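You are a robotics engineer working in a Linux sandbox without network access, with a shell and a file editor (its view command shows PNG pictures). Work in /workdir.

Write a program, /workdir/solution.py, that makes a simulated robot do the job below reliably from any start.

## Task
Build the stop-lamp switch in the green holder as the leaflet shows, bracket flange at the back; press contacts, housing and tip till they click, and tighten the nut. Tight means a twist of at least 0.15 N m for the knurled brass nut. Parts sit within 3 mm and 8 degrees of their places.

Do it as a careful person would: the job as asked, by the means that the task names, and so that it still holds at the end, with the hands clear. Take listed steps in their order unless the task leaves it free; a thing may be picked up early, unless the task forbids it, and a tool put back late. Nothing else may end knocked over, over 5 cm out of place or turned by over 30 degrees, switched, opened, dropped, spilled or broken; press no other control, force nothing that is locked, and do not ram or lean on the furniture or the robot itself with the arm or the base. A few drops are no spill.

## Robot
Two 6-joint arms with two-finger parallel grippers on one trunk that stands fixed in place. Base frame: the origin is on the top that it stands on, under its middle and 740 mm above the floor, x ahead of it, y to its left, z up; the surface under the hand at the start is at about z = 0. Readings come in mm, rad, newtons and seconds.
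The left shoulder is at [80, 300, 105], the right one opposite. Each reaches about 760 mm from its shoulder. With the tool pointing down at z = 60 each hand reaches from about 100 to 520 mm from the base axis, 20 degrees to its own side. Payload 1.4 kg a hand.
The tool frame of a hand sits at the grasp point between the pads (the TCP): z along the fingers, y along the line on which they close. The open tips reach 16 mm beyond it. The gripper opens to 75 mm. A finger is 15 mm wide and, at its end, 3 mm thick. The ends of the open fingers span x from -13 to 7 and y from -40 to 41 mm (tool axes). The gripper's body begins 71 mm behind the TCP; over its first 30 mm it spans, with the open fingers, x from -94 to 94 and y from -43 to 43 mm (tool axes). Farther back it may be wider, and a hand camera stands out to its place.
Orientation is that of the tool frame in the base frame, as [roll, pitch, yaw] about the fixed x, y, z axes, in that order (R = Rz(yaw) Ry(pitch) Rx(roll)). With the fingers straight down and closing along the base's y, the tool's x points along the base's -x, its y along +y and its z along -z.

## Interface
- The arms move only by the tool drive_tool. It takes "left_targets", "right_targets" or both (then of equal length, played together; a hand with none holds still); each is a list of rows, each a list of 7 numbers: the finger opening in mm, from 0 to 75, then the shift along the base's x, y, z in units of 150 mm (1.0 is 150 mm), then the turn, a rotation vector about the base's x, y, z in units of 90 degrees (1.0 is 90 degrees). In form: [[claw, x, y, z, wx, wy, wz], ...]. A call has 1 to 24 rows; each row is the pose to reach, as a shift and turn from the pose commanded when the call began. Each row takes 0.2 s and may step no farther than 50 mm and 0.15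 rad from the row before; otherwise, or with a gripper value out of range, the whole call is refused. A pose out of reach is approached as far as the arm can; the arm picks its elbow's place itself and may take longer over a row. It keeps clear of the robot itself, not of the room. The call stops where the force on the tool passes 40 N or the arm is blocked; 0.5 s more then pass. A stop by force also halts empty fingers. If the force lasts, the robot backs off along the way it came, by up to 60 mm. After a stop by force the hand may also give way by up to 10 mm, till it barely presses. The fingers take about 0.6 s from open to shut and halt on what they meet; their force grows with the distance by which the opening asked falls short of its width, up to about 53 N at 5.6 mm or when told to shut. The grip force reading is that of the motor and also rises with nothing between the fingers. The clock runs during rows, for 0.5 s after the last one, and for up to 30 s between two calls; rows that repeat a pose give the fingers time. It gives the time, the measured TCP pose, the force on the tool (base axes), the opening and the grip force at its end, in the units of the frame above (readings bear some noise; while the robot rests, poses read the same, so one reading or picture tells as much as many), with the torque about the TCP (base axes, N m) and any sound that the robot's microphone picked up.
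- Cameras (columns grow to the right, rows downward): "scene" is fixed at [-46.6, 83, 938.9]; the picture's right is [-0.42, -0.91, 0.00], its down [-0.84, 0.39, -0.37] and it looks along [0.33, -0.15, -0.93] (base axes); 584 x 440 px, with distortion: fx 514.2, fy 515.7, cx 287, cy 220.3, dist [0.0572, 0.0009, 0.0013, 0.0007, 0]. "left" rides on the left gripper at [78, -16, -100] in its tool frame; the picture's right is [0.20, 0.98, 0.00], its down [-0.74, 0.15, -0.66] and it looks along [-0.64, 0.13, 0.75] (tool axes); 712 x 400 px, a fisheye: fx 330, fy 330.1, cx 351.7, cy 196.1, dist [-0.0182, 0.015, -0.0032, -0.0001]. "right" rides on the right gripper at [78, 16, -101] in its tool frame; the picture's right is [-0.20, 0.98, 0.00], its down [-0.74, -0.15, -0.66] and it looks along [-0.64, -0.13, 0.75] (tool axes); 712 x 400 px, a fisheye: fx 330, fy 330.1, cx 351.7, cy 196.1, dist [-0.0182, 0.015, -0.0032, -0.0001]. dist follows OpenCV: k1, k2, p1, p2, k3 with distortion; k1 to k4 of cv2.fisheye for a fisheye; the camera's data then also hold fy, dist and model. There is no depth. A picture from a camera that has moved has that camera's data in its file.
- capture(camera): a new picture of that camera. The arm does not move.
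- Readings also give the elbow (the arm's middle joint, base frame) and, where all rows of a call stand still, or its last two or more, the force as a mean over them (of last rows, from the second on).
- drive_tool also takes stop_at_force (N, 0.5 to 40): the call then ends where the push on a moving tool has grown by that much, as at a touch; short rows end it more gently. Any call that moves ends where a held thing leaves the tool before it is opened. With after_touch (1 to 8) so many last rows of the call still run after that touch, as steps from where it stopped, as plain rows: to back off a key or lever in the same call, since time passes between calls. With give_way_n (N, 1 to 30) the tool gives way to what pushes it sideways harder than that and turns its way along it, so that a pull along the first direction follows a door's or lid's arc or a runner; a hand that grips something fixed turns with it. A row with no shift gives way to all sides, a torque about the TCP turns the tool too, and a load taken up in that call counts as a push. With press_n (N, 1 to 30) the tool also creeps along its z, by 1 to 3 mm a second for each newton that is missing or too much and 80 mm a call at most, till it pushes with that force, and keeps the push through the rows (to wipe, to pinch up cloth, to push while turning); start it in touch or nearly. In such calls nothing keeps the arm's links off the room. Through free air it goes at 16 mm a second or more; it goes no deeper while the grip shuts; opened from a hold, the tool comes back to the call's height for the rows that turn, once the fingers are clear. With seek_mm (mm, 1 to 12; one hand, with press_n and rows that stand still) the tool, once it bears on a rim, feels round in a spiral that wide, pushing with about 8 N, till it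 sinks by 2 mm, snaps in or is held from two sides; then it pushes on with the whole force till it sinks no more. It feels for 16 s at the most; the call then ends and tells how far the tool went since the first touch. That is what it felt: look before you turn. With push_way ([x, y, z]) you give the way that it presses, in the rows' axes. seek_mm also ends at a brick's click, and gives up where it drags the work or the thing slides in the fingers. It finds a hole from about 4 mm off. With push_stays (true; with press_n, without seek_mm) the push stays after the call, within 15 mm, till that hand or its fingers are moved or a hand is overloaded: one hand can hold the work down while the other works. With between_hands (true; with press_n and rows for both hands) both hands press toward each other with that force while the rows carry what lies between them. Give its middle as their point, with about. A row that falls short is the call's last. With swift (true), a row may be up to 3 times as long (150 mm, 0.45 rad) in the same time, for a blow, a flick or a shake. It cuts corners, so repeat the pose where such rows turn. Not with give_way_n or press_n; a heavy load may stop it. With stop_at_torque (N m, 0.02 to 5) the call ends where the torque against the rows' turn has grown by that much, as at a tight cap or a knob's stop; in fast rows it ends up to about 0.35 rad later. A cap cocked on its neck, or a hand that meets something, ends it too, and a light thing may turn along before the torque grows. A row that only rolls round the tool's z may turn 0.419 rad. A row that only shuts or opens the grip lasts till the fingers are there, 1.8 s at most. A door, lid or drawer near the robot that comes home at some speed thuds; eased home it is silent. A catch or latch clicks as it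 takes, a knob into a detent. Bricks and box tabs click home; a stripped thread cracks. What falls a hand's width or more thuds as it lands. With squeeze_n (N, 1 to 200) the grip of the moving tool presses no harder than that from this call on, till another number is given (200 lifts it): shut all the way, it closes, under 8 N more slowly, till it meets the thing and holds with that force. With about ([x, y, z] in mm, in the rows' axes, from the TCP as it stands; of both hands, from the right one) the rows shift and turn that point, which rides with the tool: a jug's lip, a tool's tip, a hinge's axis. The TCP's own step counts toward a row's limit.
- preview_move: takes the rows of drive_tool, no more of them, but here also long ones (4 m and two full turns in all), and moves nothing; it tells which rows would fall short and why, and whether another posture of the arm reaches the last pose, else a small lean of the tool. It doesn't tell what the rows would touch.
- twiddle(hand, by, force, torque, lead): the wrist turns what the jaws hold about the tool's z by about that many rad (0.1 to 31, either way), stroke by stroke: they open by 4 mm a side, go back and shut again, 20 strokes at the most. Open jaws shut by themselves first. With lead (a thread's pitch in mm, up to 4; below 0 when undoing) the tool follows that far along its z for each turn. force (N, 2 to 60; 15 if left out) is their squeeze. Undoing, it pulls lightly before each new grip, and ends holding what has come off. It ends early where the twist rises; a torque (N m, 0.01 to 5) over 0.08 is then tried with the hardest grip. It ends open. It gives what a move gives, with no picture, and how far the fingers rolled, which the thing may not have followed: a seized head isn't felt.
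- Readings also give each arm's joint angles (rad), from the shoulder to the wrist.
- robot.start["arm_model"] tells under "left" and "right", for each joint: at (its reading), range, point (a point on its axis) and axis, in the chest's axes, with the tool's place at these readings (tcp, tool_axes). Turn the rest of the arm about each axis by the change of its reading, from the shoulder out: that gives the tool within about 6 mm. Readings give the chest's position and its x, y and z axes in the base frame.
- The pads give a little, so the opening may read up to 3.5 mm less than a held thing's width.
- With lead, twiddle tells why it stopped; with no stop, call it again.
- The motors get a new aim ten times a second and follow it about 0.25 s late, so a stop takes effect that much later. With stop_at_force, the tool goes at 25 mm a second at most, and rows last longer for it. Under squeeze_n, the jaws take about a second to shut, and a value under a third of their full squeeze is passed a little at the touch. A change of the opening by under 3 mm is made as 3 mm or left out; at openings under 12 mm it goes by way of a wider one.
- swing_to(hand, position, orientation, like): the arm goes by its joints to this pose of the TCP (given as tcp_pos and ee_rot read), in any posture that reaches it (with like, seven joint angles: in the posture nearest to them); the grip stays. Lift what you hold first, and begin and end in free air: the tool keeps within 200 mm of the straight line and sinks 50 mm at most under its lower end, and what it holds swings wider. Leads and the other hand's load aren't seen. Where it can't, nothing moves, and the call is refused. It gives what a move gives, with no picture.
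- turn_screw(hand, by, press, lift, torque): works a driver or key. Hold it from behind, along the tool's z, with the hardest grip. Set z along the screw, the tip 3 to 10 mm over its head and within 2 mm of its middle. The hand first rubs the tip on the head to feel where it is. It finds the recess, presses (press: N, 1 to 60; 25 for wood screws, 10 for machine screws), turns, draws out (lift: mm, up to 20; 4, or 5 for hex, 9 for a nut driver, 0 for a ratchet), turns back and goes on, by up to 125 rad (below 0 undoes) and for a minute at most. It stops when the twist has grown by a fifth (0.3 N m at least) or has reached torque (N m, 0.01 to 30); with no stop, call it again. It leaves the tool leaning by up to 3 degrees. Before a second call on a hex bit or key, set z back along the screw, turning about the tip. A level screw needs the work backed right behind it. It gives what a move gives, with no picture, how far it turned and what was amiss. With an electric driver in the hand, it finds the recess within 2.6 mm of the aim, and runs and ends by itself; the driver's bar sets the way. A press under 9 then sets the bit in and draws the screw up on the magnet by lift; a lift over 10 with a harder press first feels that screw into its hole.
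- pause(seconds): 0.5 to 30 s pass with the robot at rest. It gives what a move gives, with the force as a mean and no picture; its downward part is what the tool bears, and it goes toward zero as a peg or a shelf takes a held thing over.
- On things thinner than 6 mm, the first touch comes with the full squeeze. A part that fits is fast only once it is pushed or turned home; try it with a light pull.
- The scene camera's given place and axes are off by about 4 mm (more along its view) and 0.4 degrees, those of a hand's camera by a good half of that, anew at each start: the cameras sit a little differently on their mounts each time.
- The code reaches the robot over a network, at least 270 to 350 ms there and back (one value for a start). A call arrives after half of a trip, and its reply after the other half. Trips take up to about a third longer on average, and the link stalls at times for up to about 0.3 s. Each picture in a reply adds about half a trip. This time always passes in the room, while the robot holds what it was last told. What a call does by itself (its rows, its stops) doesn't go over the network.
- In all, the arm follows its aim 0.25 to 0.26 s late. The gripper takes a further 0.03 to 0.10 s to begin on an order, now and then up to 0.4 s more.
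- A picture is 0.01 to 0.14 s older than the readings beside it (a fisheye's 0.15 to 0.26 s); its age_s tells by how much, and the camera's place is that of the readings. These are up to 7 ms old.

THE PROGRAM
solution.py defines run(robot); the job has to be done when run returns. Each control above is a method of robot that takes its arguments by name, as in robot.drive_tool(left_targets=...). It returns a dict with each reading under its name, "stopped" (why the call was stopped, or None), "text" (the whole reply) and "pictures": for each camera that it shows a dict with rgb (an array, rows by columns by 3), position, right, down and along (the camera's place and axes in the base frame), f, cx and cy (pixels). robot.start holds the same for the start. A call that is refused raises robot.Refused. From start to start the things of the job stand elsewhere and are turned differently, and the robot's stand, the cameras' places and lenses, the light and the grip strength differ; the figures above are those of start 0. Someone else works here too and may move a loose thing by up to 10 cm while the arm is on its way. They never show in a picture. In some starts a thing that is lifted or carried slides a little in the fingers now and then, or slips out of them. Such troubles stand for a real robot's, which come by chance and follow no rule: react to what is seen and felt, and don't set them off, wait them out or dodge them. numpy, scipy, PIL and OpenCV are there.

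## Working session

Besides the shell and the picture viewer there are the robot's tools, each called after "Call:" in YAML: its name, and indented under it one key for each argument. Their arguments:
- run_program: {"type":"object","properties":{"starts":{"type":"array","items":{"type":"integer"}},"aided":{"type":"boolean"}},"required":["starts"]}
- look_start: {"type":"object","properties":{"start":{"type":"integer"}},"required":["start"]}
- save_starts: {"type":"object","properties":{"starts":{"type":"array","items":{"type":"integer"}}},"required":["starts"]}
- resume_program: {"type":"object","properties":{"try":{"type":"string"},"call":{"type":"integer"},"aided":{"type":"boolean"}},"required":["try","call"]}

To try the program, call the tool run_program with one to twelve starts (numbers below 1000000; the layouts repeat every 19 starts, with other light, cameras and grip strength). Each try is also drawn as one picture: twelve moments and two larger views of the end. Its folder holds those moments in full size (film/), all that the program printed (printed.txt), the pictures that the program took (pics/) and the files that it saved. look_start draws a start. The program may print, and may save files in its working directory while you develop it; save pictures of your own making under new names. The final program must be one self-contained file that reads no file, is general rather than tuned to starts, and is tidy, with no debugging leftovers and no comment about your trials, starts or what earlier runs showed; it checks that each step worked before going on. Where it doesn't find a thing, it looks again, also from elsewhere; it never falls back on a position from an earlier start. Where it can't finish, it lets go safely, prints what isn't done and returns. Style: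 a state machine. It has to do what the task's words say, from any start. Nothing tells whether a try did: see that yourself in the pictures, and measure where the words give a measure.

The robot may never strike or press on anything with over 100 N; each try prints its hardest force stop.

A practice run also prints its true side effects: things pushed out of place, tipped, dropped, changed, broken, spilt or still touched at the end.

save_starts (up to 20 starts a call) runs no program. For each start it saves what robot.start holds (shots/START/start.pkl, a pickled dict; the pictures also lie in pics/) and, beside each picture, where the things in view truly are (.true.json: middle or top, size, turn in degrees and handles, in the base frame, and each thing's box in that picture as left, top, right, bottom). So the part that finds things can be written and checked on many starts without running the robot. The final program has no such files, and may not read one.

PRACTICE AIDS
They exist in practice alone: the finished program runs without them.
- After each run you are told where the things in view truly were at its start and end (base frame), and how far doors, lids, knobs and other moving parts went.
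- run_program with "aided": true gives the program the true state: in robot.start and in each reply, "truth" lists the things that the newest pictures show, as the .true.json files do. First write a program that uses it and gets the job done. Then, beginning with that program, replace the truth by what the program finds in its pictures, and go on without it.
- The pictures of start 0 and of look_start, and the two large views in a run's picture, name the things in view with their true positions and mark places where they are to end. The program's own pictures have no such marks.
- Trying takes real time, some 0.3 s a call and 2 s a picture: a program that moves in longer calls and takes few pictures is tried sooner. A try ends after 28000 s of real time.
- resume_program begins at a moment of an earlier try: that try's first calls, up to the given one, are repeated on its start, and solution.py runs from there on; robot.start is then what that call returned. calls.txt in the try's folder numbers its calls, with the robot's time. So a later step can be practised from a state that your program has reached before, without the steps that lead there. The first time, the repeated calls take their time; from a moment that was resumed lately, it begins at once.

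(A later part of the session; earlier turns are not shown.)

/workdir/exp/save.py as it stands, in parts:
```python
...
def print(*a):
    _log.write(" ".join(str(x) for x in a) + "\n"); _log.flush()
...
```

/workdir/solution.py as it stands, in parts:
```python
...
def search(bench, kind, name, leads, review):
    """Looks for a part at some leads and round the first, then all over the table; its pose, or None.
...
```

```bash
cd /workdir && sed -n 400,750p src/i_job.py
```

```text
            twists = [arm.twist - free]
            while twists[0] > 1.3 * NUT_TWIST and len(twists) < 5:
                arm.send([arm.command] * 2)
                twists.append(arm.twist - free)
            note("tighten", round(angle / DEG), free, np.array(twists), show(gap(arm.tool, self.nut_tool(angle))))  # dev
            if len(twists) > 2 and np.mean(twists[2:]) > NUT_TWIST:
                arm.set_grip(NUT_OPENING + 12)
                self.withdraw(arm, 15)
                print(f"nut: tightened with {np.mean(twists[2:]):.2f} N m")
                if self.nut_height() > NUT_DOWN + 2.5:
                    raise Trouble("it is tight but not down")
                return self.tick_off
        arm.set_grip(NUT_OPENING)
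        return self.run_down

    def tick_off(self):
        self.done.append(self.todo.pop(0).name)
        return self.next_part

    def recover(self):
        """Gets the hands clear and goes on from what is then known."""
        bench = self.bench
        if not self.surveyed:
            for arm in (bench.right, bench.left):
                arm.travel([bench.parking(arm)])
            return self.set_up
        arm = self.hold.arm if self.hold else min((bench.right, bench.left), key=lambda arm: arm.tool[2, 3])
        if self.hold and not self.threaded:
            bench.shunned.append(self.hold.tool)
        if arm.side in bench.held and self.gripping(arm):
            if self.withdraw(arm):
                self.jams += 1
                self.goal = self.goal if self.jams < 2 else None
                return self.carry
            if self.hold.site.final and self.rise() < 2:
                return self.release
        if arm.side in bench.held:
            self.forget_part(carry(self.part(), self.step.kind.centre))
            del bench.held[arm.side]
        arm.set_grip(max(arm.grip, arm.opening + 5, self.hold.opening if self.hold else 0, 50 * self.threaded))
        self.withdraw(arm)
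        if self.threaded:
            return self.reach_nut
        self.forget_part()
        return self.audit

    def audit(self):
        """Looks at the holder: the part may be in it, and loose parts that have left it go back on the list."""
        views = self.look_at_holder()
        if self.hold and self.in_place(self.step, views, least=0.42, sure=self.clicked):
            return self.reach_nut if self.step.name == "nut" else self.tick_off
        while self.done and views and self.step.name not in self.bench.things:
            step = STEPS[len(self.done) - 1]
            if step.push or step.name == "nut" or self.in_place(step, views):
                break
            self.todo.insert(0, step)
            self.done.pop()
        return self.find

    def give_up(self):
        """Lets go of what a hand still holds."""
        if self.hold and self.hold.arm.side in self.bench.held:
            self.withdraw(self.hold.arm)
            self.let_fall()
        return self.park

    def park(self):
        """Takes both hands away."""
        bench = self.bench
        for arm in (bench.left, bench.right):
            if self.surveyed:
                self.withdraw(arm)
                bench.go(arm, bench.parking(arm))
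        return None

    # ------------------------------------------------------------------------ looking

    def map_floor(self, views):
        bench = self.bench
        for view in views:
            bench.floor.carve(view)
        for thing in bench.things.values():
            bench.floor.explain(*thing)
        bench.floor.update(bench.holder[0, 3] + 50)

    def forget_part(self, point=None, step=None):
        """Drops the known pose of a step's part, but keeps in mind where to look for it."""
        step = step or self.step
        if step.name in self.bench.things:
            self.leads[step.name][:1] = [carry(self.bench.things.pop(step.name)[1], step.kind.centre)]
        if point is not None:
            self.leads[step.name][:1] = [point]

    def review(self, view):
        """Follows or forgets the parts on the table, near the missing one, that have left their places."""
        bench = self.bench
        for step, lead in itertools.product(self.todo[1:], self.leads[self.step.name][:1]):
            if step.name not in bench.things:
                continue
            kind, place = step.kind, bench.things[step.name][1]
            centre = carry(place, kind.centre)
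            if norm(centre - lead) > 80 or bench.support(centre) > 1 or view_merit(view, kind, centre) < 0.8:
                continue
            if Finder(bench, view, kind, step.name, centre, 3).refind(place)[0] < 0.25:
                self.forget_part(step=step)
                for score, place in locate(bench, [view], kind, step.name, kind.rests)[:1]:
                    if score > 0.6:
                        bench.put(step.name, kind.shape, place)
                note("review", step.name, step.name in bench.things and show_pose(bench, place))  # dev

    def sight(self, arm):
        """The pose of the step's part in a new picture; it has to lie about where it lay.

        Its height is known better than the hand's, so a difference in height goes to the hand.
        Which way round it lies is settled by the marks in all the pictures of it.
        """
        bench, step, kind = self.bench, self.step, self.step.kind
        view, old = bench.look(arm), bench.things[step.name][1]
        register(bench, view)
        centre = carry(old, kind.centre)
        finder = Finder(bench, view, kind, step.name, centre, 8)
        remote = min(norm(centre - place[:3, 3]) for _, place in bench.fixtures()) if view.registered else np.inf
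        slack, found = [2, 2, np.clip(0.009 * remote, 0.4, 1.4)], []
        for start in [old] + [old @ double for double in kind.doubles]:
            firmness = stiffness(slack, kind.play(start, 0.012), pivot=centre - start[:3, 3])
            place = hunt([view], kind, start, firmness, finder.others).pose
            found.append((finder.marked(place) if kind.doubles else 0, place))
        marks, place = found[0]
        rival_marks, rival = max(found[1:] or found, key=lambda f: f[0])
        self.conviction = min(20, self.conviction + marks - rival_marks)
        if self.conviction < 0:
            place, self.conviction = rival, FIRST_CONVICTION - self.conviction
        score, moved = finder.score(place), carry(place, kind.centre) - centre
        note("sight", round(score, 2), [round(f[0]) for f in found] * bool(kind.doubles), view.registered, show(gap(place, old)))  # dev
        snap(self, [view], [(step.kind.shape, place)])  # dev
        if score < np.interp(norm(moved), (2, 4.5), (0.28, 0.45)):
            raise Trouble("it isn't where it was")
        arm.correct(-moved[2] * Z)
        bench.put(step.name, kind.shape, shifted(place, -moved[2] * Z))
        return bench.things[step.name][1]

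    def gripping(self, arm):
        return arm.opening > max(1.0, 0.3 * self.hold.grip.width)

    def grip(self):
        """The grip that the hand has, as last measured."""
        return Grip(inverse(self.bench.held[self.hold.arm.side][1]), self.hold.grip.width)

    def weigh(self, arm, views):
        """Measures how the part sits in the fingers."""
        bench, step = self.bench, self.step
        if not self.gripping(arm):
            raise Trouble("it has left the fingers")
        tool, place = arm.tool, arm.tool @ bench.held[arm.side][1]
        pivot, others = carry(tool, (TIP - 3) * Z) - place[:3, 3], bench.near(place[:3, 3], 150)
        fits, roll = [], 0.12 if step.kind.shape.sheets else 0.045
        for slack in (0.7 * len(views), 3, 5):
            firmness = stiffness([slack, 0.6, slack], [roll, 0.05 * slack, roll], tool[:3, :3], pivot)
            fits.append(hunt(views, step.kind, place, firmness, others))
            fit = fits[-1]; note("weigh", len(views), round(fit.agreement, 2), round(fit.colour, 2), fit.count, show(gap(inverse(tool) @ fit.pose, inverse(tool) @ place)), arm.opening)  # dev
            if fits[-1].agreement > 0.55:
                break
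        most = max(1, *(fit.count for fit in fits))
        fit = max(fits, key=lambda fit: fit.agreement * (fit.count / most) ** 0.3 - 0.06 * fits.index(fit))
        snap(self, views, [(step.kind.shape, fit.pose)])  # dev
        if fit.agreement > 0.3:
            bench.held[arm.side] = (step.kind.shape, inverse(tool) @ fit.pose)

    def watch(self):
        """Pictures of the holder from the right hand and, if it is there, from the left."""
        bench, views = self.bench, []
        for arm in (bench.right, bench.left)[:1 + self.watching]:
            view = bench.look(arm)
            if register(bench, view, ("holder",)) or arm is bench.right:
                views.append(view)
        return views

    def observe(self):
        """Measures the held part and the parts that it has to meet."""
        bench, step = self.bench, self.step
        views = self.watch()
        for name in sorted({step.host} | {gate[1] for gate in step.gates}):
            if name != "holder":
                shape, place = bench.things[name]
                others = bench.near(place[:3, 3], 90, (name,)) + bench.loads()
                fit = fit_thing(views, shape, place, stiffness([0.4, 0.4, 0.2], 0.01), others, NARROW)
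                note("host", name, round(fit.agreement, 2), fit.count, show(gap(fit.pose, place)))  # dev
                bench.put(name, shape, fit.pose)
        self.weigh(bench.right, views)

    def look_at_holder(self):
        self.watching = False
        return list(look_round(self.bench, carry(self.bench.holder, 35 * Z), 190, int(self.tries)))

    def in_place(self, step, views, sure=False, least=0.3):
        """Measures a part at its seat; whether it sits there. It stays known if it shows just above."""
        bench, seat = self.bench, self.seat(step)
        firmness = stiffness([1, 1, 2.5], [0.05, 0.05, 0.05 if step.kind.fold else 0.002])
        self.forget_part(step=step)
        for rise in (0, 6):
            fit = hunt(views, step.kind, shifted(seat, rise * Z), firmness, bench.near(seat[:3, 3], 60, (step.name,)))
            note("check", step.name, round(fit.agreement, 2), round(fit.colour, 2), fit.count, show(gap(fit.pose, seat)), show_pose(bench, fit.pose))  # dev
            snap(self, views, [(step.kind.shape, fit.pose)])  # dev
            off = np.abs(gap(fit.pose, seat))
            near = norm(off[:2]) < 2.5 and off[2] < (1.5 if step.push else 3) and off[3:].max() < 9 * DEG
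            sits = near and fit.agreement > 0.35 and fit.colour > least
            if sits or sure or (fit.agreement > 0.55 and fit.colour > 0.45):
                bench.put(step.name, step.kind.shape, seat if sure and not sits else fit.pose)
                return sits or sure
        return False

    # ------------------------------------------------------------------------ where the part belongs

    def seat(self, step=None):
        """The pose in which a step's part belongs, on its host as that stands."""
        things, step = self.bench.things, step or self.step
        frame = things["housing" if "housing" in self.done else "base" if self.done else "holder"][1]
        yaw = heading(self.bench.holder[:3, 0])
        yaw += wrap(heading(frame[:3, 0]) - yaw, np.pi)
        return pose(self.point_of(step.host, step.seat), turn(Z * (yaw + step.yaw)))

    def point_of(self, name, point):
        return carry(self.bench.things[name][1], point)

    def gates(self):
        """For each gate, how far above the seat the part meets it, and the part's pose there."""
        seat, result = self.seat(), []
        for height, name, point in self.step.gates:
            place = pose(self.point_of(name, point) - height * Z, seat[:3, :3])
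            result.append((place[2, 3] - seat[2, 3], place @ self.hold.twin))
        return result

    def seat_site(self):
        step, seat = self.step, self.seat()
        rise = self.point_of(*step.gates[0][1:])[2] - seat[2, 3]
        return Site(step.name, step.kind, seat, rise + 9, step.drop, final=True, lean_cost=3 if step.push else 1.5)

    # ------------------------------------------------------------------------ the nut

    def nut_tool(self, angle):
        """The tool's pose on the nut, an angle into a stroke."""
        place, arm = self.bench.things["nut"][1], self.bench.right
        yaw = heading(place[:3, 3] - arm.base) + STROKE / 2 - angle
        return pose(place[:3, 3] + (TIP + 3) * Z, turn(Z * yaw) @ FINGERS_DOWN)

    def grip_nut(self, squeeze):
        arm = self.bench.right
        arm.glide(self.nut_tool(-0.04), 0.7)
        arm.settle(self.nut_tool(0), 1.3)
        arm.set_grip(0, squeeze_n=squeeze)
        if not 19 < arm.opening < 25:
            raise Trouble("the fingers didn't close on it as planned")

    def nut_height(self):
        """Measures how high the nut stands on the housing."""
        bench, kind = self.bench, self.step.kind
        views, old = self.watch(), bench.things["nut"][1]
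        fit = hunt(views, kind, old, stiffness([0.3, 0.3, 1.2], [0.02, 0.02, 0.002]), bench.near(old[:3, 3], 60, ("nut",)))
        height = carry(inverse(bench.things["housing"][1]), fit.pose[:3, 3])[2]
        snap(self, views, [(kind.shape, fit.pose)])  # dev
        if fit.colour < 0.4:
            raise Trouble("it doesn't show on the housing")
        bench.put("nut", kind.shape, pose(self.point_of("housing", max(height, NUT_DOWN) * Z), old[:3, :3]))
        return height

    # ------------------------------------------------------------------------ moving

    def part(self):
        arm = self.hold.arm
        return arm.tool @ self.bench.held[arm.side][1]

    def approach(self, arm, tool, lift):
        """Goes through free air to a posture well above a pose of the tool."""
        goal = self.bench.over(arm, shifted(tool, lift * Z))
        if goal is None or not self.bench.go(arm, goal):
            raise Trouble("the way there is blocked")

    def withdraw(self, arm, least=0):
        """Lifts the hand straight up, clear of what stands round it; False if what it holds is stuck."""
        bench = self.bench
        ends = carry(arm.tool, FINGER_ENDS)
        if arm.side in bench.held:
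            shape, seat = bench.held[arm.side]
            ends = np.vstack([ends, carry(arm.tool @ seat, shape.skin(3))])
        tops = [carry(place, np.vstack(shape.corners))[:, 2].max()
                for shape, place in bench.near(ends.mean(axis=0), 25, ("mast",))]
        rise = max(least, max([bench.ceiling] + tops) + 12 - ends[:, 2].min())
        top = shifted(arm.tool, rise * Z)
        if arm.side in bench.held and bench.distance(ends) < 1.5 and not arm.draw(min(rise, 14)):
            return False
        arm.glide(top)
        return True

    def dip(self, tool):
        """Comes down to a pose once more; gives the miss."""
        self.hold.arm.settle(shifted(tool, 4 * Z), 1.5)
        return self.hold.arm.settle(tool)

    def headroom(self, tool):
        """How high the open fingers are above what the part lies on."""
        ends = np.vstack([carry(tool @ place, FINGER.corners[0]) for place in finger_places(self.hold.opening)])
        return ends[:, 2].min() - self.bench.support(carry(self.hold.place, self.step.kind.centre))

    def feel_ground(self, lowest):
        """Learns how far the part truly is from the camera by a touch on what it lies on."""
        arm = self.hold.arm
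        if not arm.lower(lowest, TIP * Z, min(5, arm.tool[2, 3] - lowest[2, 3] - 2), -7, 1.2, slack=3.2):
            ray = carry(self.hold.place, self.step.kind.centre) - carry(arm.tool, arm.mount[:3, 3])
            note("ground", self.headroom(arm.tool), arm.force)  # dev
            if -3 < self.headroom(arm.tool) < 6.5:
                aside = ray[:2] * -ray[2] / (ray[2] ** 2 + 0.15 * ray[:2] @ ray[:2])
                arm.correct(np.r_[aside, -1] * (self.headroom(arm.tool) + 0.2))

    def rise(self):
        """How far the held part is above its seat."""
        return self.part()[2, 3] - self.seat()[2, 3]

    def move_part(self, place, trust=0.6):
        arm = self.hold.arm
        arm.glide(place @ inverse(self.bench.held[arm.side][1]), trust)
        moved(place, self.part(), arm.force)  # dev

    def sink(self, place, first, last, stride, trust=0.0):
        """Lowers the part from one height above a pose to another; False where something holds it up."""
        arm = self.hold.arm
        seat = self.bench.held[arm.side][1]
        return arm.lower(place @ inverse(seat), seat[:3, 3], first, last, stride, trust)

    def wriggle(self, place):
        """Stirs a stuck part under a light push; the pose above which it slipped on down, or None."""
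        height, swing = self.part()[2, 3] - place[2, 3], 0.25 / self.step.kind.shape.high[:2].max()
        for index, share in enumerate((1, 2, 0, -1, -2, 0)):
            stirred = nudged(place, np.r_[0.7 * np.cos(2.1 * index), 0.7 * np.sin(2.1 * index), 0, 0, 0, share * swing])
            self.move_part(shifted(stirred, (height - 2.4) * Z), 0.0)
            if self.part()[2, 3] - place[2, 3] < height - 1.3:
                return stirred
        return None

    def let_go(self, place):
        bench, arm = self.bench, self.hold.arm
        arm.set_grip(self.hold.opening)
        del bench.held[arm.side]
        bench.put(self.step.name, self.step.kind.shape, place)
        self.withdraw(arm, 15)


def run(robot):
    Job(robot).run()
```

```bash
cd /workdir && cat > final.sh <<'EOF'
#!/bin/bash
cd /workdir; cat src/*.py | grep -v '# dev$' > solution.py; python3 -m py_compile solution.py && rm -rf __pycache__/solution*; python3 lint.py solution.py
EOF
chmod +x final.sh
cat > lint.py <<'EOF'
import ast, sys, builtins, re, collections
src = open(sys.argv[1]).read(); tree = ast.parse(src)
loads = collections.Counter(n.id for n in ast.walk(tree) if isinstance(n, ast.Name) and isinstance(n.ctx, ast.Load))
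attr_loads = collections.Counter(n.attr for n in ast.walk(tree) if isinstance(n, ast.Attribute) and isinstance(n.ctx, ast.Load))
glob = {}
for n in tree.body:
    if isinstance(n, (ast.FunctionDef, ast.ClassDef)): glob[n.name] = n.lineno
    elif isinstance(n, (ast.Import, ast.ImportFrom)):
        for a in n.names: glob[a.asname or a.name.split('.')[0]] = n.lineno
    else:
        for m in ast.walk(n):
            if isinstance(m, ast.Name) and isinstance(m.ctx, ast.Store): glob[m.id] = n.lineno
for g, l in glob.items():
    if not loads[g] and g != 'run': print('unused global', g, l)
for c in ast.walk(tree):
    if isinstance(c, ast.ClassDef):
        for n in c.body:
            if isinstance(n, ast.FunctionDef) and not n.name.startswith('__') and not attr_loads[n.name]: print('unused method', c.name, n.name, n.lineno)
            if isinstance(n, ast.Assign):
                for m in ast.walk(n):
                    if isinstance(m, ast.Name) and isinstance(m.ctx, ast.Store) and not attr_loads[m.id] and not loads[m.id]: print('unused class attr', m.id)
for n in ast.walk(tree):
    if isinstance(n, ast.Attribute) and isinstance(n.ctx, ast.Store) and not attr_loads[n.attr]: print('attr never read', n.attr, n.lineno)
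def top_funcs(node):
    for n in node.body:
        if isinstance(n, ast.FunctionDef): yield n
        elif isinstance(n, ast.ClassDef): yield from top_funcs(n)
for f in top_funcs(tree):
    st, ld = {}, set()
    for n in ast.walk(f):
        if isinstance(n, ast.Name):
            (ld.add(n.id) if isinstance(n.ctx, ast.Load) else st.setdefault(n.id, n.lineno))
        elif isinstance(n, ast.arg): st.setdefault(n.arg, n.lineno)
        elif isinstance(n, ast.FunctionDef) and n is not f: st.setdefault(n.name, n.lineno)
        elif isinstance(n, ast.ExceptHandler) and n.name: st.setdefault(n.name, n.lineno)
    for k, l in st.items():
        if k not in ld and k not in ('_', 'self', 'cls'): print('unused local', f.name, k, l)
    for k in ld:
        if k not in st and k not in glob and not hasattr(builtins, k): print('UNDEFINED', f.name, k)
    if not ast.get_docstring(f) and f.end_lineno - f.lineno > 14 and f.name != '__init__': print('no docstring', f.name, f.lineno)
for i, line in enumerate(src.split('\n'), 1):
    if len(line) > 120: print('long', i, len(line))
    if re.search(r'# dev|open\(|pickle|/workdir|TODO|start \d|trial', line): print('suspect', i, line.strip()[:100])
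print(len(src.split('\n')), 'lines')
EOF
./final.sh
```

```text
unused global least_squares 13
unused class attr __slots__
no docstring project 309
unused local fit_mount afresh 1126
unused local fit_mounts score 2218
long 915 126
long 916 129
long 924 121
long 1132 127
long 1192 129
long 1461 130
long 1462 131
long 1518 125
long 1550 127
long 1727 122
long 1756 121
long 1777 122
long 1814 121
long 2138 125
long 2952 123
3040 lines
```

```bash
cd /workdir && cat src/e_bench.py src/h_setup.py
```

```text
# ---------------------------------------------------------------------------- the bench

class Floor:
    """Where the cameras have seen bare table, and how high whatever covers the rest may be."""

    CELL = 4
    CORNER = np.array([-120, -640])

    def __init__(self):
        self.free = np.zeros((210, 320), bool)
        self.cells = np.dstack([*np.indices(self.free.shape)]) * self.CELL + self.CORNER
        self.heights = np.zeros(self.free.shape, np.float32)

    def carve(self, view):
        points = np.dstack([self.cells, np.zeros(self.free.shape)])
        pixels = view.project(points)
        rays = unit(points - view.eye)
        bare = sample(cv2.erode(view.tint("table"), np.ones((3, 3))), pixels) > 0.6
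        self.free |= bare & view.shows(pixels) & (rays[..., 2] < -0.45) & (rays @ view.pose[:3, 2] > 0.3)

    def outline(self, shape, place, grow):
        """The cells under a shape."""
        mask = np.zeros(self.free.shape, np.uint8)
        for corners in shape.corners:
            hull = cv2.convexHull(np.float32(carry(place, corners)[:, :2] - self.CORNER)[:, ::-1] / self.CELL)
            cv2.fillConvexPoly(mask, hull.round().astype(np.int32), 1)
        return cv2.distanceTransform(1 - mask, cv2.DIST_L2, 3) <= grow / self.CELL

    def explain(self, shape, place):
        top = min(60, carry(place, np.vstack(shape.corners))[:, 2].max())
        self.free |= self.outline(shape, place, 7 + 0.25 * top)

    def update(self, behind):
        """Large covered patches are the leaflets, leaning back from x = behind on, or the wall.

        Thin patches are things whose rims the views have worn away.
        """
        covered = cv2.morphologyEx(np.uint8(~self.free), cv2.MORPH_OPEN, np.ones((3, 3), np.uint8))
        large = cv2.morphologyEx(covered, cv2.MORPH_OPEN, np.ones((15, 15), np.uint8)) > 0
        large = (cv2.dilate(np.uint8(large), np.ones((7, 7), np.uint8)) & covered) > 0
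        leaning = large & (self.cells[..., 0] > behind)
        run = np.zeros(self.free.shape)
        for row in range(1, len(run)):
            run[row] = (run[row - 1] + self.CELL) * leaning[row]
        rows = self.free[(self.cells[:, 0, 0] > 170) & (self.cells[:, 0, 0] < 440)]
        edges = np.where(rows, self.cells[0, :, 1], 0).min(axis=1)
        wall = self.cells[..., 1] <= np.clip(np.median(edges) - 8, -620, -428)
        thin = np.uint8(~self.free) > cv2.dilate(covered, np.ones((5, 5), np.uint8))
        thin = thin & (cv2.blur(np.float32(thin), (5, 5)) > 0.1)
        small = ((covered > 0) & ~large) | (cv2.dilate(np.uint8(thin), np.ones((5, 5), np.uint8)) > 0)
        self.heights = np.where(wall, 600, np.maximum(run * 1.45, 36 * small).clip(0, 270))
        self.beyond = cv2.erode(np.uint8(large), np.ones((7, 7), np.uint8)) > 0
        self.levels = np.r_[5:45:10, 50:300:15]
        self.gaps = np.array([cv2.distanceTransform(np.uint8(self.heights < level), cv2.DIST_L2, 5)
                              for level in self.levels]) * self.CELL - self.CELL / 2

    def cell(self, points):
        row, column = ((np.asarray(points)[..., :2] - self.CORNER) / self.CELL).round().astype(int).T
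        return row.clip(0, self.free.shape[0] - 1), column.clip(0, self.free.shape[1] - 1)

    def distance(self, points):
        """About how far the points are from the things that no model explains."""
        aside = self.gaps[(slice(None), *self.cell(points))]
        above = points[:, 2] - self.levels[:, None] - 5
        return np.where(aside > 0, np.hypot(aside, above.clip(0)), above).min(axis=0)


class Bench:
    """The two arms, all that is known to stand on the table, and safe ways between it."""

    def __init__(self, robot):
        self.robot = robot
        self.right, self.left = Arm(robot, "right"), Arm(robot, "left")
        self.floor = Floor()
        self.things = {"mast": (MAST, pose())}
        for arm in (self.right, self.left):
            self.things[arm.side + " foot"] = (FOOT, pose([*arm.base[:2], 0]))
        self.held, self.shunned, self.ruled_out = {}, [], []
        self.ceiling = 55

    @property
    def holder(self):
        return self.things["holder"][1]

    def other(self, arm):
        return self.left if arm is self.right else self.right

    def put(self, name, shape, place):
        self.things[name] = (shape, place)

    def loads(self):
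        return [(self.held[arm.side][0], arm.tool @ self.held[arm.side][1])
                for arm in (self.right, self.left) if arm.side in self.held]

    def look(self, arm):
        view = arm.look()
        view.other_hands = self.other(arm).solids()
        return view

    def look_from_above(self):
        view = View(self.robot.capture(camera="scene")["pictures"]["scene"])
        view.other_hands = self.right.solids() + self.left.solids()
        return view

    def support(self, point):
        """The height of the fixtures' top, or of the table, under a point."""
        top, foot = np.array([[point[0], point[1], 40.0]]), np.array([point[0], point[1], 0.0])
        shares = [shape.first_hits(carry(inverse(place), top), carry(inverse(place), foot), 0)[0]
                  for shape, place in self.fixtures()]
        return 40 * (1 - min([1] + shares))

    def fixtures(self):
        return [self.things[name] for name in ("holder", "rack", "stand") if name in self.things]

    def near(self, point, radius, skip=()):
        """The things that come within about a radius of a point."""
        found = []
        for name, (shape, place) in self.things.items():
            local = (point - place[:3, 3]) @ place[:3, :3]
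            if name not in skip and norm(local - local.clip(shape.low, shape.high)) < radius:
                found.append((shape, place))
        return found

    def distance(self, points, skip=(), limit=60):
        """The least distance of some points from the known things."""
        middle = points.mean(axis=0)
        radius = np.linalg.norm(points - middle, axis=1).max()
        return min([limit] + [shape.distance(carry(inverse(place), points)).min()
                              for shape, place in self.near(middle, radius + limit, skip)])

    def room(self, points, skip=(), limit=60):
        """The least distance of some points from all that stands on the table."""
        return min(self.distance(points, skip, limit), self.floor.distance(points).min())

    def finger_gap(self, tool, opening, skip=(), things=None):
        """How far the fingers keep from the table and the known things, finely measured."""
        fingers = [tool @ place for place in finger_places(opening)]
        points = np.vstack([carry(place, FINGER_SKIN) for place in fingers])
        least = min(8, points[:, 2].min()) if things is None else 8
        for shape, place in self.near(tool[:3, 3], 75 + opening / 2, skip) if things is None else things:
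            local = carry(inverse(place), points)
            local = local[((local > shape.low - 8) & (local < shape.high + 8)).all(axis=1)]
            apart = shape.distance(local).min() if len(local) else 8
            if apart < least + 3 and shape not in (MAST, FOOT):
                skin = shape.skin(2)
                skin = skin[((skin > local.min(axis=0) - 8) & (skin < local.max(axis=0) + 8)).all(axis=1)] if len(local) else skin
                apart = min([apart] + [FINGER.distance(carry(inverse(finger) @ place, skin)).min(initial=8) for finger in fingers])
            least = min(least, apart)
        return float(least)

    def body_gap(self, arm, joints, skip=()):
        """How far the palm, the camera and the links keep from the table, the things and the upper arm."""
        palm, balls = carry(arm.true.forward(joints)[0], arm.palm.skin(18)), arm.balls(joints)
        links = np.array([self.floor.distance(balls[3:]), MAST.distance(balls[3:])]) - BALL_RADII[3:]
        own = cdist(palm, balls[:5]) - BALL_RADII[:5] - np.where(arm.palm.skin(18)[:, :1] > 30, -3, 10)
        return float(min(palm[:, 2].min(), self.room(palm, skip), links.min(), own.min()))

    def arm_gap(self, arm, joints, other_joints=None):
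        """How far one arm keeps from the other, less the distance that the robot itself wants."""
        other = self.other(arm)
        postures = [(arm, joints), (other, other.joints if other_joints is None else other_joints)]
        balls = [a.balls(q) for a, q in postures]
        solids = [a.solids(a.true.forward(q)[0]) for a, q in postures]
        hands = [np.vstack([carry(place, shape.skin(18)) for shape, place in hand]) for hand in solids]
        gaps = [(cdist(*balls) - BALL_RADII - BALL_RADII[:, None]).min()]
        gaps += [(cdist(hand, centres) - BALL_RADII).min() for hand, centres in zip(hands, balls[::-1])]
        if np.linalg.norm(hands[0] - solids[1][-1][1][:3, 3], axis=1).min() < 220:
            gaps += [shape.distance(carry(inverse(place), hands[0])).min() for shape, place in solids[1]]
        return float(min(gaps)) - 12

    def clearance(self, arm, joints, other_joints=None):
        """How far an arm in a posture, with its load, keeps from everything."""
        tool = arm.true.forward(joints)[0]
        solids = arm.solids(tool, max(arm.opening, arm.grip))[:2]
        if arm.side in self.held:
            shape, seat = self.held[arm.side]
            solids.append((shape, tool @ seat))
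        points = np.vstack([carry(place, shape.skin(7)) for shape, place in solids])
        return min(points[:, 2].min() - self.ceiling, self.room(points), self.body_gap(arm, joints),
                   self.arm_gap(arm, joints, other_joints))

    def raised(self, arm, joints, rise, inward=0):
        """A posture with the hand higher and nearer the arm's base, leaning if it has to."""
        tool = arm.true.forward(joints)[0]
        radial = unit((tool[:3, 3] - arm.base) * [1, 1, 0])
        for lean in np.arange(0, 60, 4) * DEG:
            aim = nudged(tool, np.r_[rise * Z - inward * radial, np.cross(radial, Z) * lean])
            result = arm.true.solve(aim, joints)
            if arm.true.room(result) > 0.02:
                return result
        return None

    def over(self, arm, tool):
        """The posture well above a pose of the tool from which the hand comes down to it, or None."""
        joints = arm.reach(tool)
        rise = max(14, self.ceiling + 16 - carry(tool, FINGER_ENDS)[:, 2].min())
        return None if joints is None else self.raised(arm, joints, rise)

    def hand_room(self, arm, tool, lift, name, margin):
        """The body's least gap on the way down to a pose at a part; it ends at the first gap under the margin."""
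        least = np.inf
        for share in (0, 1, 0.5, None):
            joints = self.over(arm, shifted(tool, lift * Z)) if share is None else arm.reach(shifted(tool, share * lift * Z))
            least = -1 if joints is None else min(least, self.body_gap(arm, joints, (name,)))
            if least < margin:
                return least
        other = self.other(arm)
        crowded = norm(tool[:3, 3] - other.base) < 380 and self.arm_gap(arm, joints, self.parking(other)) < 6
        return -1 if crowded else least

    def path_clear(self, arm, waypoints, margin):
        """Whether the way keeps the margin; near its ends, as much of it as they have."""
        postures = [waypoints[0]]
        for a, b in zip(waypoints, waypoints[1:]):
            count = int(np.abs((b - a) * [450, 400, 350, 250, 200, 130]).max() / 14) + 1
            postures += [a + (b - a) * (i + 1) / count for i in range(count)]
        ends = [self.clearance(arm, joints) for joints in (postures[0], postures[-1])]
        count = len(postures) - 1
        for index in sorted(range(1, count), key=lambda i: -(i & -i)):
            needed = min(margin, ends[0] + 2 * index - 3, ends[1] + 2 * (count - index) - 3)
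            if self.clearance(arm, postures[index]) < needed:
                return False
        return True

    def route(self, arm, goal, margin=14, start=None):
        """Joint waypoints from where the arm is to a posture, over and round the things.

        A detour draws the hand inward, or keeps only a share of the arm's swing toward the mast.
        """
        start = arm.joints if start is None else start
        if self.path_clear(arm, [start, goal], margin):
            return [goal]
        heights = [arm.true.forward(joints)[0][2, 3] for joints in (start, goal)]
        detours = (0, 1), (60, 1), (130, 1), (0, 0.75), (0, 0.5)
        for ends, (inward, swing), level in itertools.product(((1, 1), (1, 0), (0, 1)), detours, (70, 85, 100, 130, 165, 210)):
            vias = []
            for joints, height in zip((start, goal), heights):
                top = self.raised(arm, joints, max(level - height, 0))
                pull = min(inward, norm((arm.true.forward(joints)[0][:3, 3] - arm.base)[:2]) - 200)
                vias.append([top])
                if top is not None and (pull > 0 or swing < 1):
                    vias[-1].append(self.raised(arm, top, 0, pull) if pull > 0 else top * [swing, 1, 1, 1, 1, 1])
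            path = ends[0] * vias[0] + ends[1] * vias[1][::-1] + [goal]
            if all(joints is not None for joints in path) and self.path_clear(arm, [start] + path, margin):
                return path
        return None

    def go(self, arm, goal, margin=14):
        """Takes an arm to a posture, after the other arm has made room if it must."""
        path = None if self.arm_gap(arm, goal) < 5 else self.route(arm, goal, margin)
        other = self.other(arm)
        if path is None and np.abs(other.joints - self.parking(other)).max() > 0.15:
            aside = self.route(other, self.parking(other), 8) or self.route(other, self.parking(other), 2)
            if aside is not None:
                other.travel(aside)
                path = self.route(arm, goal, margin)
        if path is None and self.arm_gap(arm, goal) >= 0:
            path = self.route(arm, goal, 4)
        if path is not None:
            arm.travel(path)
        return path is not None

    def parking(self, arm):
        point = arm.base * [1, 1, 0] + [190, 70 * (arm is self.left), 125]
        return arm.reach(pose(point, arm.attitude(point, 0)))

    def outlook(self, arm, target, distance, spin=0.0, tilt=0.0, lean=0.0, sight=(0, -0.25, 1)):
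        """A posture, free once the other arm is parked, in which the camera sees a point in a given direction."""
        for farther in (0, 20, 45, 80):
            for extra in np.arange(0, 50, 4) * DEG:
                rotation = arm.attitude(target, spin, lean + extra, tilt)
                eye = target - (distance + farther) * rotation @ arm.mount[:3, :3] @ unit(sight)
                joints = arm.reach(pose(eye - rotation @ arm.mount[:3, 3], rotation))
                if joints is not None:
                    if self.clearance(arm, joints, self.parking(self.other(arm))) > 16:
                        return joints
                    break
        return None


# ---------------------------------------------------------------------------- looking about

class Trouble(Exception):
    """A step could not be done."""


CALIBRATION_LOOKS = [(255, 0, 0, 0, 0), (230, 50, 0, 0, 0.3), (200, 95, 0, 0, 0), (205, 20, 20, 5, -0.4),
                     (205, -45, 0, 0, -0.3), (200, -95, 0, 0, 0), (205, -20, -18, 5, 0.4), (200, 0, 0, 22, 0)]


def fit_mounts(bench):
    """Draws both hands back and finds their cameras' seats from the open and the narrow fingers."""
    for arm in (bench.right, bench.left):
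        views = [(View(bench.robot.start["pictures"][arm.side]), arm.opening)]
        arm.grip = 14.0
        arm.travel([bench.parking(arm)])
        views.append((arm.look(), arm.opening))
        score = arm.fit_mount(views)
        note(arm.side, "mount", round(score, 2), arm.mount[:3, 3].round(2))  # dev


def spot_holder(bench, attempt):
    """Poses of the holder that the picture of a hand, raised beside the table's middle, allows."""
    arm = (bench.right, bench.left)[attempt // 2 % 2]
    raised = bench.raised(arm, bench.parking(arm), 90 + 20 * (attempt % 3))
    arm.travel([raised, raised + np.eye(6)[0] * 0.6 * arm.sign])
    view = bench.look(arm)
    arm.travel([raised, bench.parking(arm)])
    return holder_candidates(view)


def calibrate(bench, arm):
    """Looks at the holder from many postures to learn the arm's errors; yields the pictures."""
    for distance, spin, tilt, lean, aside in CALIBRATION_LOOKS:
        goal = bench.outlook(arm, carry(bench.holder, 15 * Z), distance, spin * DEG * arm.sign,
                             tilt * DEG, lean * DEG, (aside, -0.22, 1))
        if goal is not None and bench.go(arm, goal):
            view = bench.look(arm)
            if (len(arm.sightings) > 3 and register(bench, view)) or register(bench, view, rough=True):
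                yield view


def look_at(bench, arm, target, distance, spins, sights):
    """A picture of a place on the table, or None if the hand can't get a view of it."""
    for sight, spin in itertools.product(sights, spins):
        goal = bench.outlook(arm, target, distance, spin * DEG * arm.sign, sight=sight)
        if goal is not None and bench.go(arm, goal):
            view = bench.look(arm)
            register(bench, view)
            return view
    return None


def sweep(bench, arm, shift=0):
    """Yields pictures of the arm's half of the table."""
    for index, y in enumerate((-270, -140, -10) if arm is bench.right else (120, 250)):
        for x in (130, 260, 390)[::1 if index % 2 == 0 else -1]:
            target = np.array([x + shift, bench.holder[1, 3] + y - shift, 0])
            target[0] = max(target[0], arm.base[0] + np.sqrt(max(0, 160 ** 2 - (target[1] - arm.base[1]) ** 2)))
            spins = (60, 100, 0, -60) if x < 200 else (0, 50, -50, 100)
            view = look_at(bench, arm, target, 225, spins[::-1] if shift else spins, [(0, -0.17, 1)])
            if view is not None:
                yield view


def look_round(bench, point, distance, turned=0):
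    """Yields pictures of a place from two sides, taken by the hand that is better placed for it."""
    arms = sorted((bench.right, bench.left), key=lambda arm: norm(point - arm.base) - 90 * arm.sign)
    for side in (1, -1):
        spins = side * np.roll((45, 80, 15, 120), -turned)
        for sights, arm in itertools.product(([(0, -0.3, 1)], [(0.55, -0.1, 1), (-0.55, -0.1, 1)]), arms):
            view = look_at(bench, arm, point, distance, spins, sights)
            if view is not None:
                yield view
                break


def inspect(bench, kind, name, place, view, turned):
    """Looks closely at what may be a part in a view, however it lies; its score and its pose."""
    point = carry(place, kind.centre)
    views = (list(look_round(bench, point, 185, turned)) + [view])[:2]
    found = [sighting(bench, views, kind, name, point, lambda finder: finder.best(kind.rests))]
    found += [at_home(bench, views, kind, name, home) for home in homes(bench, kind)
              if norm(carry(home, kind.centre) - point) < 15]
    score, place = max(found, key=lambda f: f[0])
    if len(views) == 2 and 0.2 < score < 0.75 and bench.distance(carry(place, kind.corners), (name,)) < 8:
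        tilted_score, tilted = leaning(bench, views, kind, name, carry(place, kind.centre))
        note("leaning", round(score, 2), round(tilted_score, 2), show_pose(bench, tilted))  # dev
        if tilted_score > score + 0.09:
            score, place = tilted_score - 0.03, tilted
    note("inspect", name, round(score, 2), place is not None and show_pose(bench, place))  # dev
    if place is not None: snap(Dev.job, views, [(kind.shape, place)])  # dev
    return score, place


def search(bench, kind, name, leads, review):
    """Looks for a part at some leads and round the first, then all over the table; its pose, or None.

    Each picture is first given to review. The longer the search lasts, the less clear a sighting has to be.
    """
    right, left = bench.right, bench.left
    right.grip = left.grip = 14.0
    beside = [lead + way for lead in leads[:1] for way in (70 * X, -70 * X, 70 * Y, -70 * Y)]
    rounds = [look_round(bench, spot * [1, 1, 0], 250) for spot in leads + beside]
    sweeps = [sweep(bench, arm, shift) for shift in (0, 50) for arm in (right, left)]
    inspected, best = 3 * bench.ruled_out, (0.0, None)
    for count, view in enumerate(itertools.chain(*rounds[:-2], *sweeps[:2], *rounds[-2:], *sweeps[2:])):
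        review(view)
        for score, place in locate(bench, [view], kind, name, kind.rests)[:3]:
            centre = carry(place, kind.centre)
            expected = any(norm(centre - lead) < 15 for lead in leads[:1])
            visits = sum(norm(centre - other) < 12 for other in inspected)
            if score > (0.56 + 0.06 * visits if visits else 0.28 if expected else 0.42):
                inspected.append(centre)
                score, place = inspect(bench, kind, name, place, view, visits)
                best = max(best, (score + 0.08 * expected, place), key=lambda found: found[0])
                if best[0] > 0.6:
                    break
        if best[0] > max(0.45, 0.6 - 0.007 * count):
            return best[1]
    return None
```

```bash
cd /workdir && awk 'length>120 {print FILENAME":"FNR": "$0}' src/*.py | grep -v '# dev$'; grep -n "def project" -A22 src/b_vision.py
```

```text
src/c_models.py:279:     "contact": Kind(contact_shape(), "yellow", 2, (0, 0, 16.2), [(X, 9.8, on_axis(24.5)), (Z, 28, on_axis(14))], thin=(Y, 1)),
src/c_models.py:280:     "spring": Kind(spring_shape(), "dark", 0, (0, 0, 6.95), [(X, 8.2, on_axis(13.7, 10, 7)), (Z, 13.5, on_axis(7))], flips=True),
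src/c_models.py:288:     "nut": Kind(nut_shape(), "yellow", 0, (0, 0, 4.4), [(X, 23.9, on_axis(6, 4.4)), (Z, 8.8, on_axis(4.4))], flips=True),
src/d_arm.py:199:                     world, offsets, weights, slopes, clear = edge_terms(view, at, *view.seen_edges(FINGER, at, [other]), reach)
src/d_arm.py:260:             amiss = reply["stopped"] or next((key for key in reply if "out of reach" in key or ("leant" in key and moves)), None)
src/e_bench.py:148:                 skin = skin[((skin > local.min(axis=0) - 8) & (skin < local.max(axis=0) + 8)).all(axis=1)] if len(local) else skin
src/e_bench.py:149:                 apart = min([apart] + [FINGER.distance(carry(inverse(finger) @ place, skin)).min(initial=8) for finger in fingers])
src/e_bench.py:205:             joints = self.over(arm, shifted(tool, lift * Z)) if share is None else arm.reach(shifted(tool, share * lift * Z))
src/e_bench.py:237:         for ends, (inward, swing), level in itertools.product(((1, 1), (1, 0), (0, 1)), detours, (70, 85, 100, 130, 165, 210)):
src/f_find.py:135:         shift = np.round(self.view.project(middle) - self.pixel).astype(int).clip(-self.search.radius, self.search.radius)
src/f_find.py:164:             points, tangents = self.view.seen_edges(*thing, [other for other in self.others if other[1] is not thing[1]])
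src/f_find.py:185:         return (view.edges_shown(*view.outline(place, points[keep], tangents[keep])[:2]) - 0.4).sum() if keep.any() else 0
src/f_find.py:222:     points = [(view_merit(view, kind, point), point) for view in views for point in seeds(bench, view, kind, name, rest)]
src/g_plan.py:232:         tool = shifted(tool, (centre - behind * way - carry(tool, TIP * Z)) * [1, 1, 0] + (level + 2 - ends[:, 2].min()) * Z)
src/i_job.py:657:         fit = hunt(views, kind, old, stiffness([0.3, 0.3, 1.2], [0.02, 0.02, 0.002]), bench.near(old[:3, 3], 60, ("nut",)))
60:    def project(self, points):
61-        local = (np.asarray(points, float) - self.eye) @ self.pose[:3, :3]
62-        x, y, z = local[..., 0], local[..., 1], local[..., 2]
63-        k = self.dist
64-        if self.fisheye:
65-            radius = np.hypot(x, y) + 1e-9
66-            angle = np.arctan2(radius, z).clip(None, 1.6)
67-            s = angle * angle
68-            gain = angle * (1 + s * (k[0] + s * (k[1] + s * (k[2] + s * k[3])))) / radius
69-            a, b = gain * x, gain * y
70-        else:
71-            x, y = x / np.maximum(z, 1), y / np.maximum(z, 1)
72-            s = x * x + y * y
73-            gain = 1 + s * (k[0] + s * (k[1] + s * k[4]))
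74-            a = x * gain + 2 * k[2] * x * y + k[3] * (s + 2 * x * x)
75-            b = y * gain + k[2] * (s + 2 * y * y) + 2 * k[3] * x * y
76-        return np.stack([a, b], axis=-1) * self.focal + self.middle
77-
78-    def ray(self, pixel):
79-        lens = np.array([[self.focal[0], 0, self.middle[0]], [0, self.focal[1], self.middle[1]],
80-                         [0, 0, 1]])
81-        pixels = np.asarray(pixel, float).reshape(-1, 1, 2)
82-        undo = cv2.fisheye.undistortPoints if self.fisheye else cv2.undistortPoints
```

```bash
cd /workdir && sed -n 130,137p src/f_find.py; sed -n 160,167p src/f_find.py; sed -n 181,186p src/f_find.py; sed -n 218,225p src/f_find.py; echo ----; sed -n 226,236p src/g_plan.py; echo; sed -n 270,297p src/c_models.py; cat ed.py
```

```text
        return self.score(place), place

    def score(self, place):
        """How well a pose explains the picture, from 0 to 1."""
        middle = carry(place, self.kind.centre)
        shift = np.round(self.view.project(middle) - self.pixel).astype(int).clip(-self.search.radius, self.search.radius)
        centred = shifted(place, self.view.at_depth(self.view.project(middle) - shift, middle) - middle)
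        fill = self.fill(centred)[shift[1] + self.search.radius, shift[0] + self.search.radius]
    def known_edges(self):
        """Pixels and normals of the edges of the things round about."""
        found = [(np.zeros((0, 2)),) * 2]
        for thing in self.others:
            points, tangents = self.view.seen_edges(*thing, [other for other in self.others if other[1] is not thing[1]])
            found += [self.view.outline(thing[1], points, tangents)[:2]] if len(points) else []
        return [np.vstack(column) for column in zip(*found)]

        if self.kind.fold == 0 and abs(unit(view.eye - place[:3, 3]) @ place[:3, 2]) < 0.42:
            return 0
        points, tangents = shape.points[shape.first_mark:], shape.tangents[shape.first_mark:]
        keep = ~shape.hides(points, carry(inverse(place), view.eye)) & ~view.hidden(carry(place, points), self.others)
        return (view.edges_shown(*view.outline(place, points[keep], tangents[keep])[:2]) - 0.4).sum() if keep.any() else 0



def clusters(bench, views, kind, name, rest):
    """One point for each place where the pictures show the kind's colour."""
    points = [(view_merit(view, kind, point), point) for view in views for point in seeds(bench, view, kind, name, rest)]
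    kept = []
    for merit, point in sorted(points, key=lambda p: -p[0]):
        if merit > 0.3 and all(norm(point - other) > 4 + 0.25 * kind.size for other in kept):
----
                    key=lambda a: np.hypot(a[1], a[2]) + 0.05 * abs(a[0]))
    arms = sorted((bench.right, bench.left), key=lambda arm: abs(norm((centre - arm.base)[:2]) - 300))
    for shift, angle, arm in itertools.product(shifts, angles, arms):
        tool = pose(rotation=arm.attitude(centre, *np.array(angle) * DEG))
        ends, way = carry(tool, FINGER_ENDS), unit(shift)
        behind = ((centre - skin) @ way).max() + 10
        tool = shifted(tool, (centre - behind * way - carry(tool, TIP * Z)) * [1, 1, 0] + (level + 2 - ends[:, 2].min()) * Z)
        tools = [shifted(tool, share * (shift + 6 * way)) for share in (0, 1, 0.5)]
        if (carry(tool, HAND_ENDS)[:, 2].min() > level + 10
                and all(bench.hand_room(arm, at, 25, name, 12) >= 12 for at in tools[:2])
                and all(bench.finger_gap(shifted(tool, lift * Z), 0) > 1.8 for lift in (0, 8, 16))



def on_axis(*heights):
    return [height * Z for height in heights]


BRACKET_POINTS = [(20.7, 0, 0), (21.3, 0, -2), (17, 0, -2), (19, 0, 1), (15, 0, 1), (9, 0, 1), (17, 0, -12)]
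KINDS = {
    "base": Kind(base_shape(), "white", 2, (0, 0, 13), [(X, 28.1, on_axis(17.5, 13)), (Y, 34, on_axis(17.5, 13))]),
    "contact": Kind(contact_shape(), "yellow", 2, (0, 0, 16.2), [(X, 9.8, on_axis(24.5)), (Z, 28, on_axis(14))], thin=(Y, 1)),
    "spring": Kind(spring_shape(), "dark", 0, (0, 0, 6.95), [(X, 8.2, on_axis(13.7, 10, 7)), (Z, 13.5, on_axis(7))], flips=True),
    "slider": Kind(slider_shape(), "yellow", 4, (0, 0, 8), [(X, 15, on_axis(11, 8)), (Z, 15.9, on_axis(8))],
                   doubles=[(X, 180), (X, 90), (X, -90), (Y, 90), (Y, -90)]),
    "plunger": Kind(plunger_shape(), "dark", 0, (0, 0, 20), [(X, 5.5, on_axis(31, 25, 17))], thin=(Y, 5.5)),
    "housing": Kind(housing_shape(), "blue", 2, (0, 0, 22), [(X, 28.2, on_axis(25)), (Y, 34.1, on_axis(25))]),
    "bracket": Kind(bracket_shape(), "yellow", 1, (8.3, 0, -3.4),
                    [(Y, 26, BRACKET_POINTS), (-Y, 26, BRACKET_POINTS), (X, 32, [(2, 8, 1), (2, -8, 1)])]),
    "washer": Kind(washer_shape(), "grey", 0, (0, 0, 1), [(X, 23.8, on_axis(1))], flips=True, thin=(Z, 2)),
    "nut": Kind(nut_shape(), "yellow", 0, (0, 0, 4.4), [(X, 23.9, on_axis(6, 4.4)), (Z, 8.8, on_axis(4.4))], flips=True),
    "tip": Kind(tip_shape(), "red", 0, (0, 0, 6), [(X, 13.2, on_axis(7.5, 6)), (Z, 11.6, on_axis(5.8))],
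                doubles=[(X, 180)]),
    "rack": Kind(RACK, "grey", 2, (0, 0, 10)),
    "stand": Kind(STAND, "grey", 1, (0, 0, 5))}

# Grips that cost this much serve only to fetch a part from a tight place, as the housing by its neck.
FERRY_COST = 6.0
KINDS["housing"].grips += [Grip(pinch(turn(Z * yaw) @ X, 45 * Z, pitch, 4.5), 11.6, FERRY_COST)
                           for yaw in np.arange(0, 180, 15) * DEG for pitch in np.arange(-6, 7) * 7.5 * DEG]
def sub(f,a,b,c=1):
    f='/workdir/src/'+f if '/' not in f else f
    s=open(f).read(); assert a in s,(f,a); open(f,'w').write(s.replace(a,b,c))
def between(f,a,b,new):
    f='/workdir/src/'+f if '/' not in f else f
    s=open(f).read(); i=s.index(a); j=s.index(b,i+1) if b else len(s); open(f,'w').write(s[:i]+new+s[j:])
```

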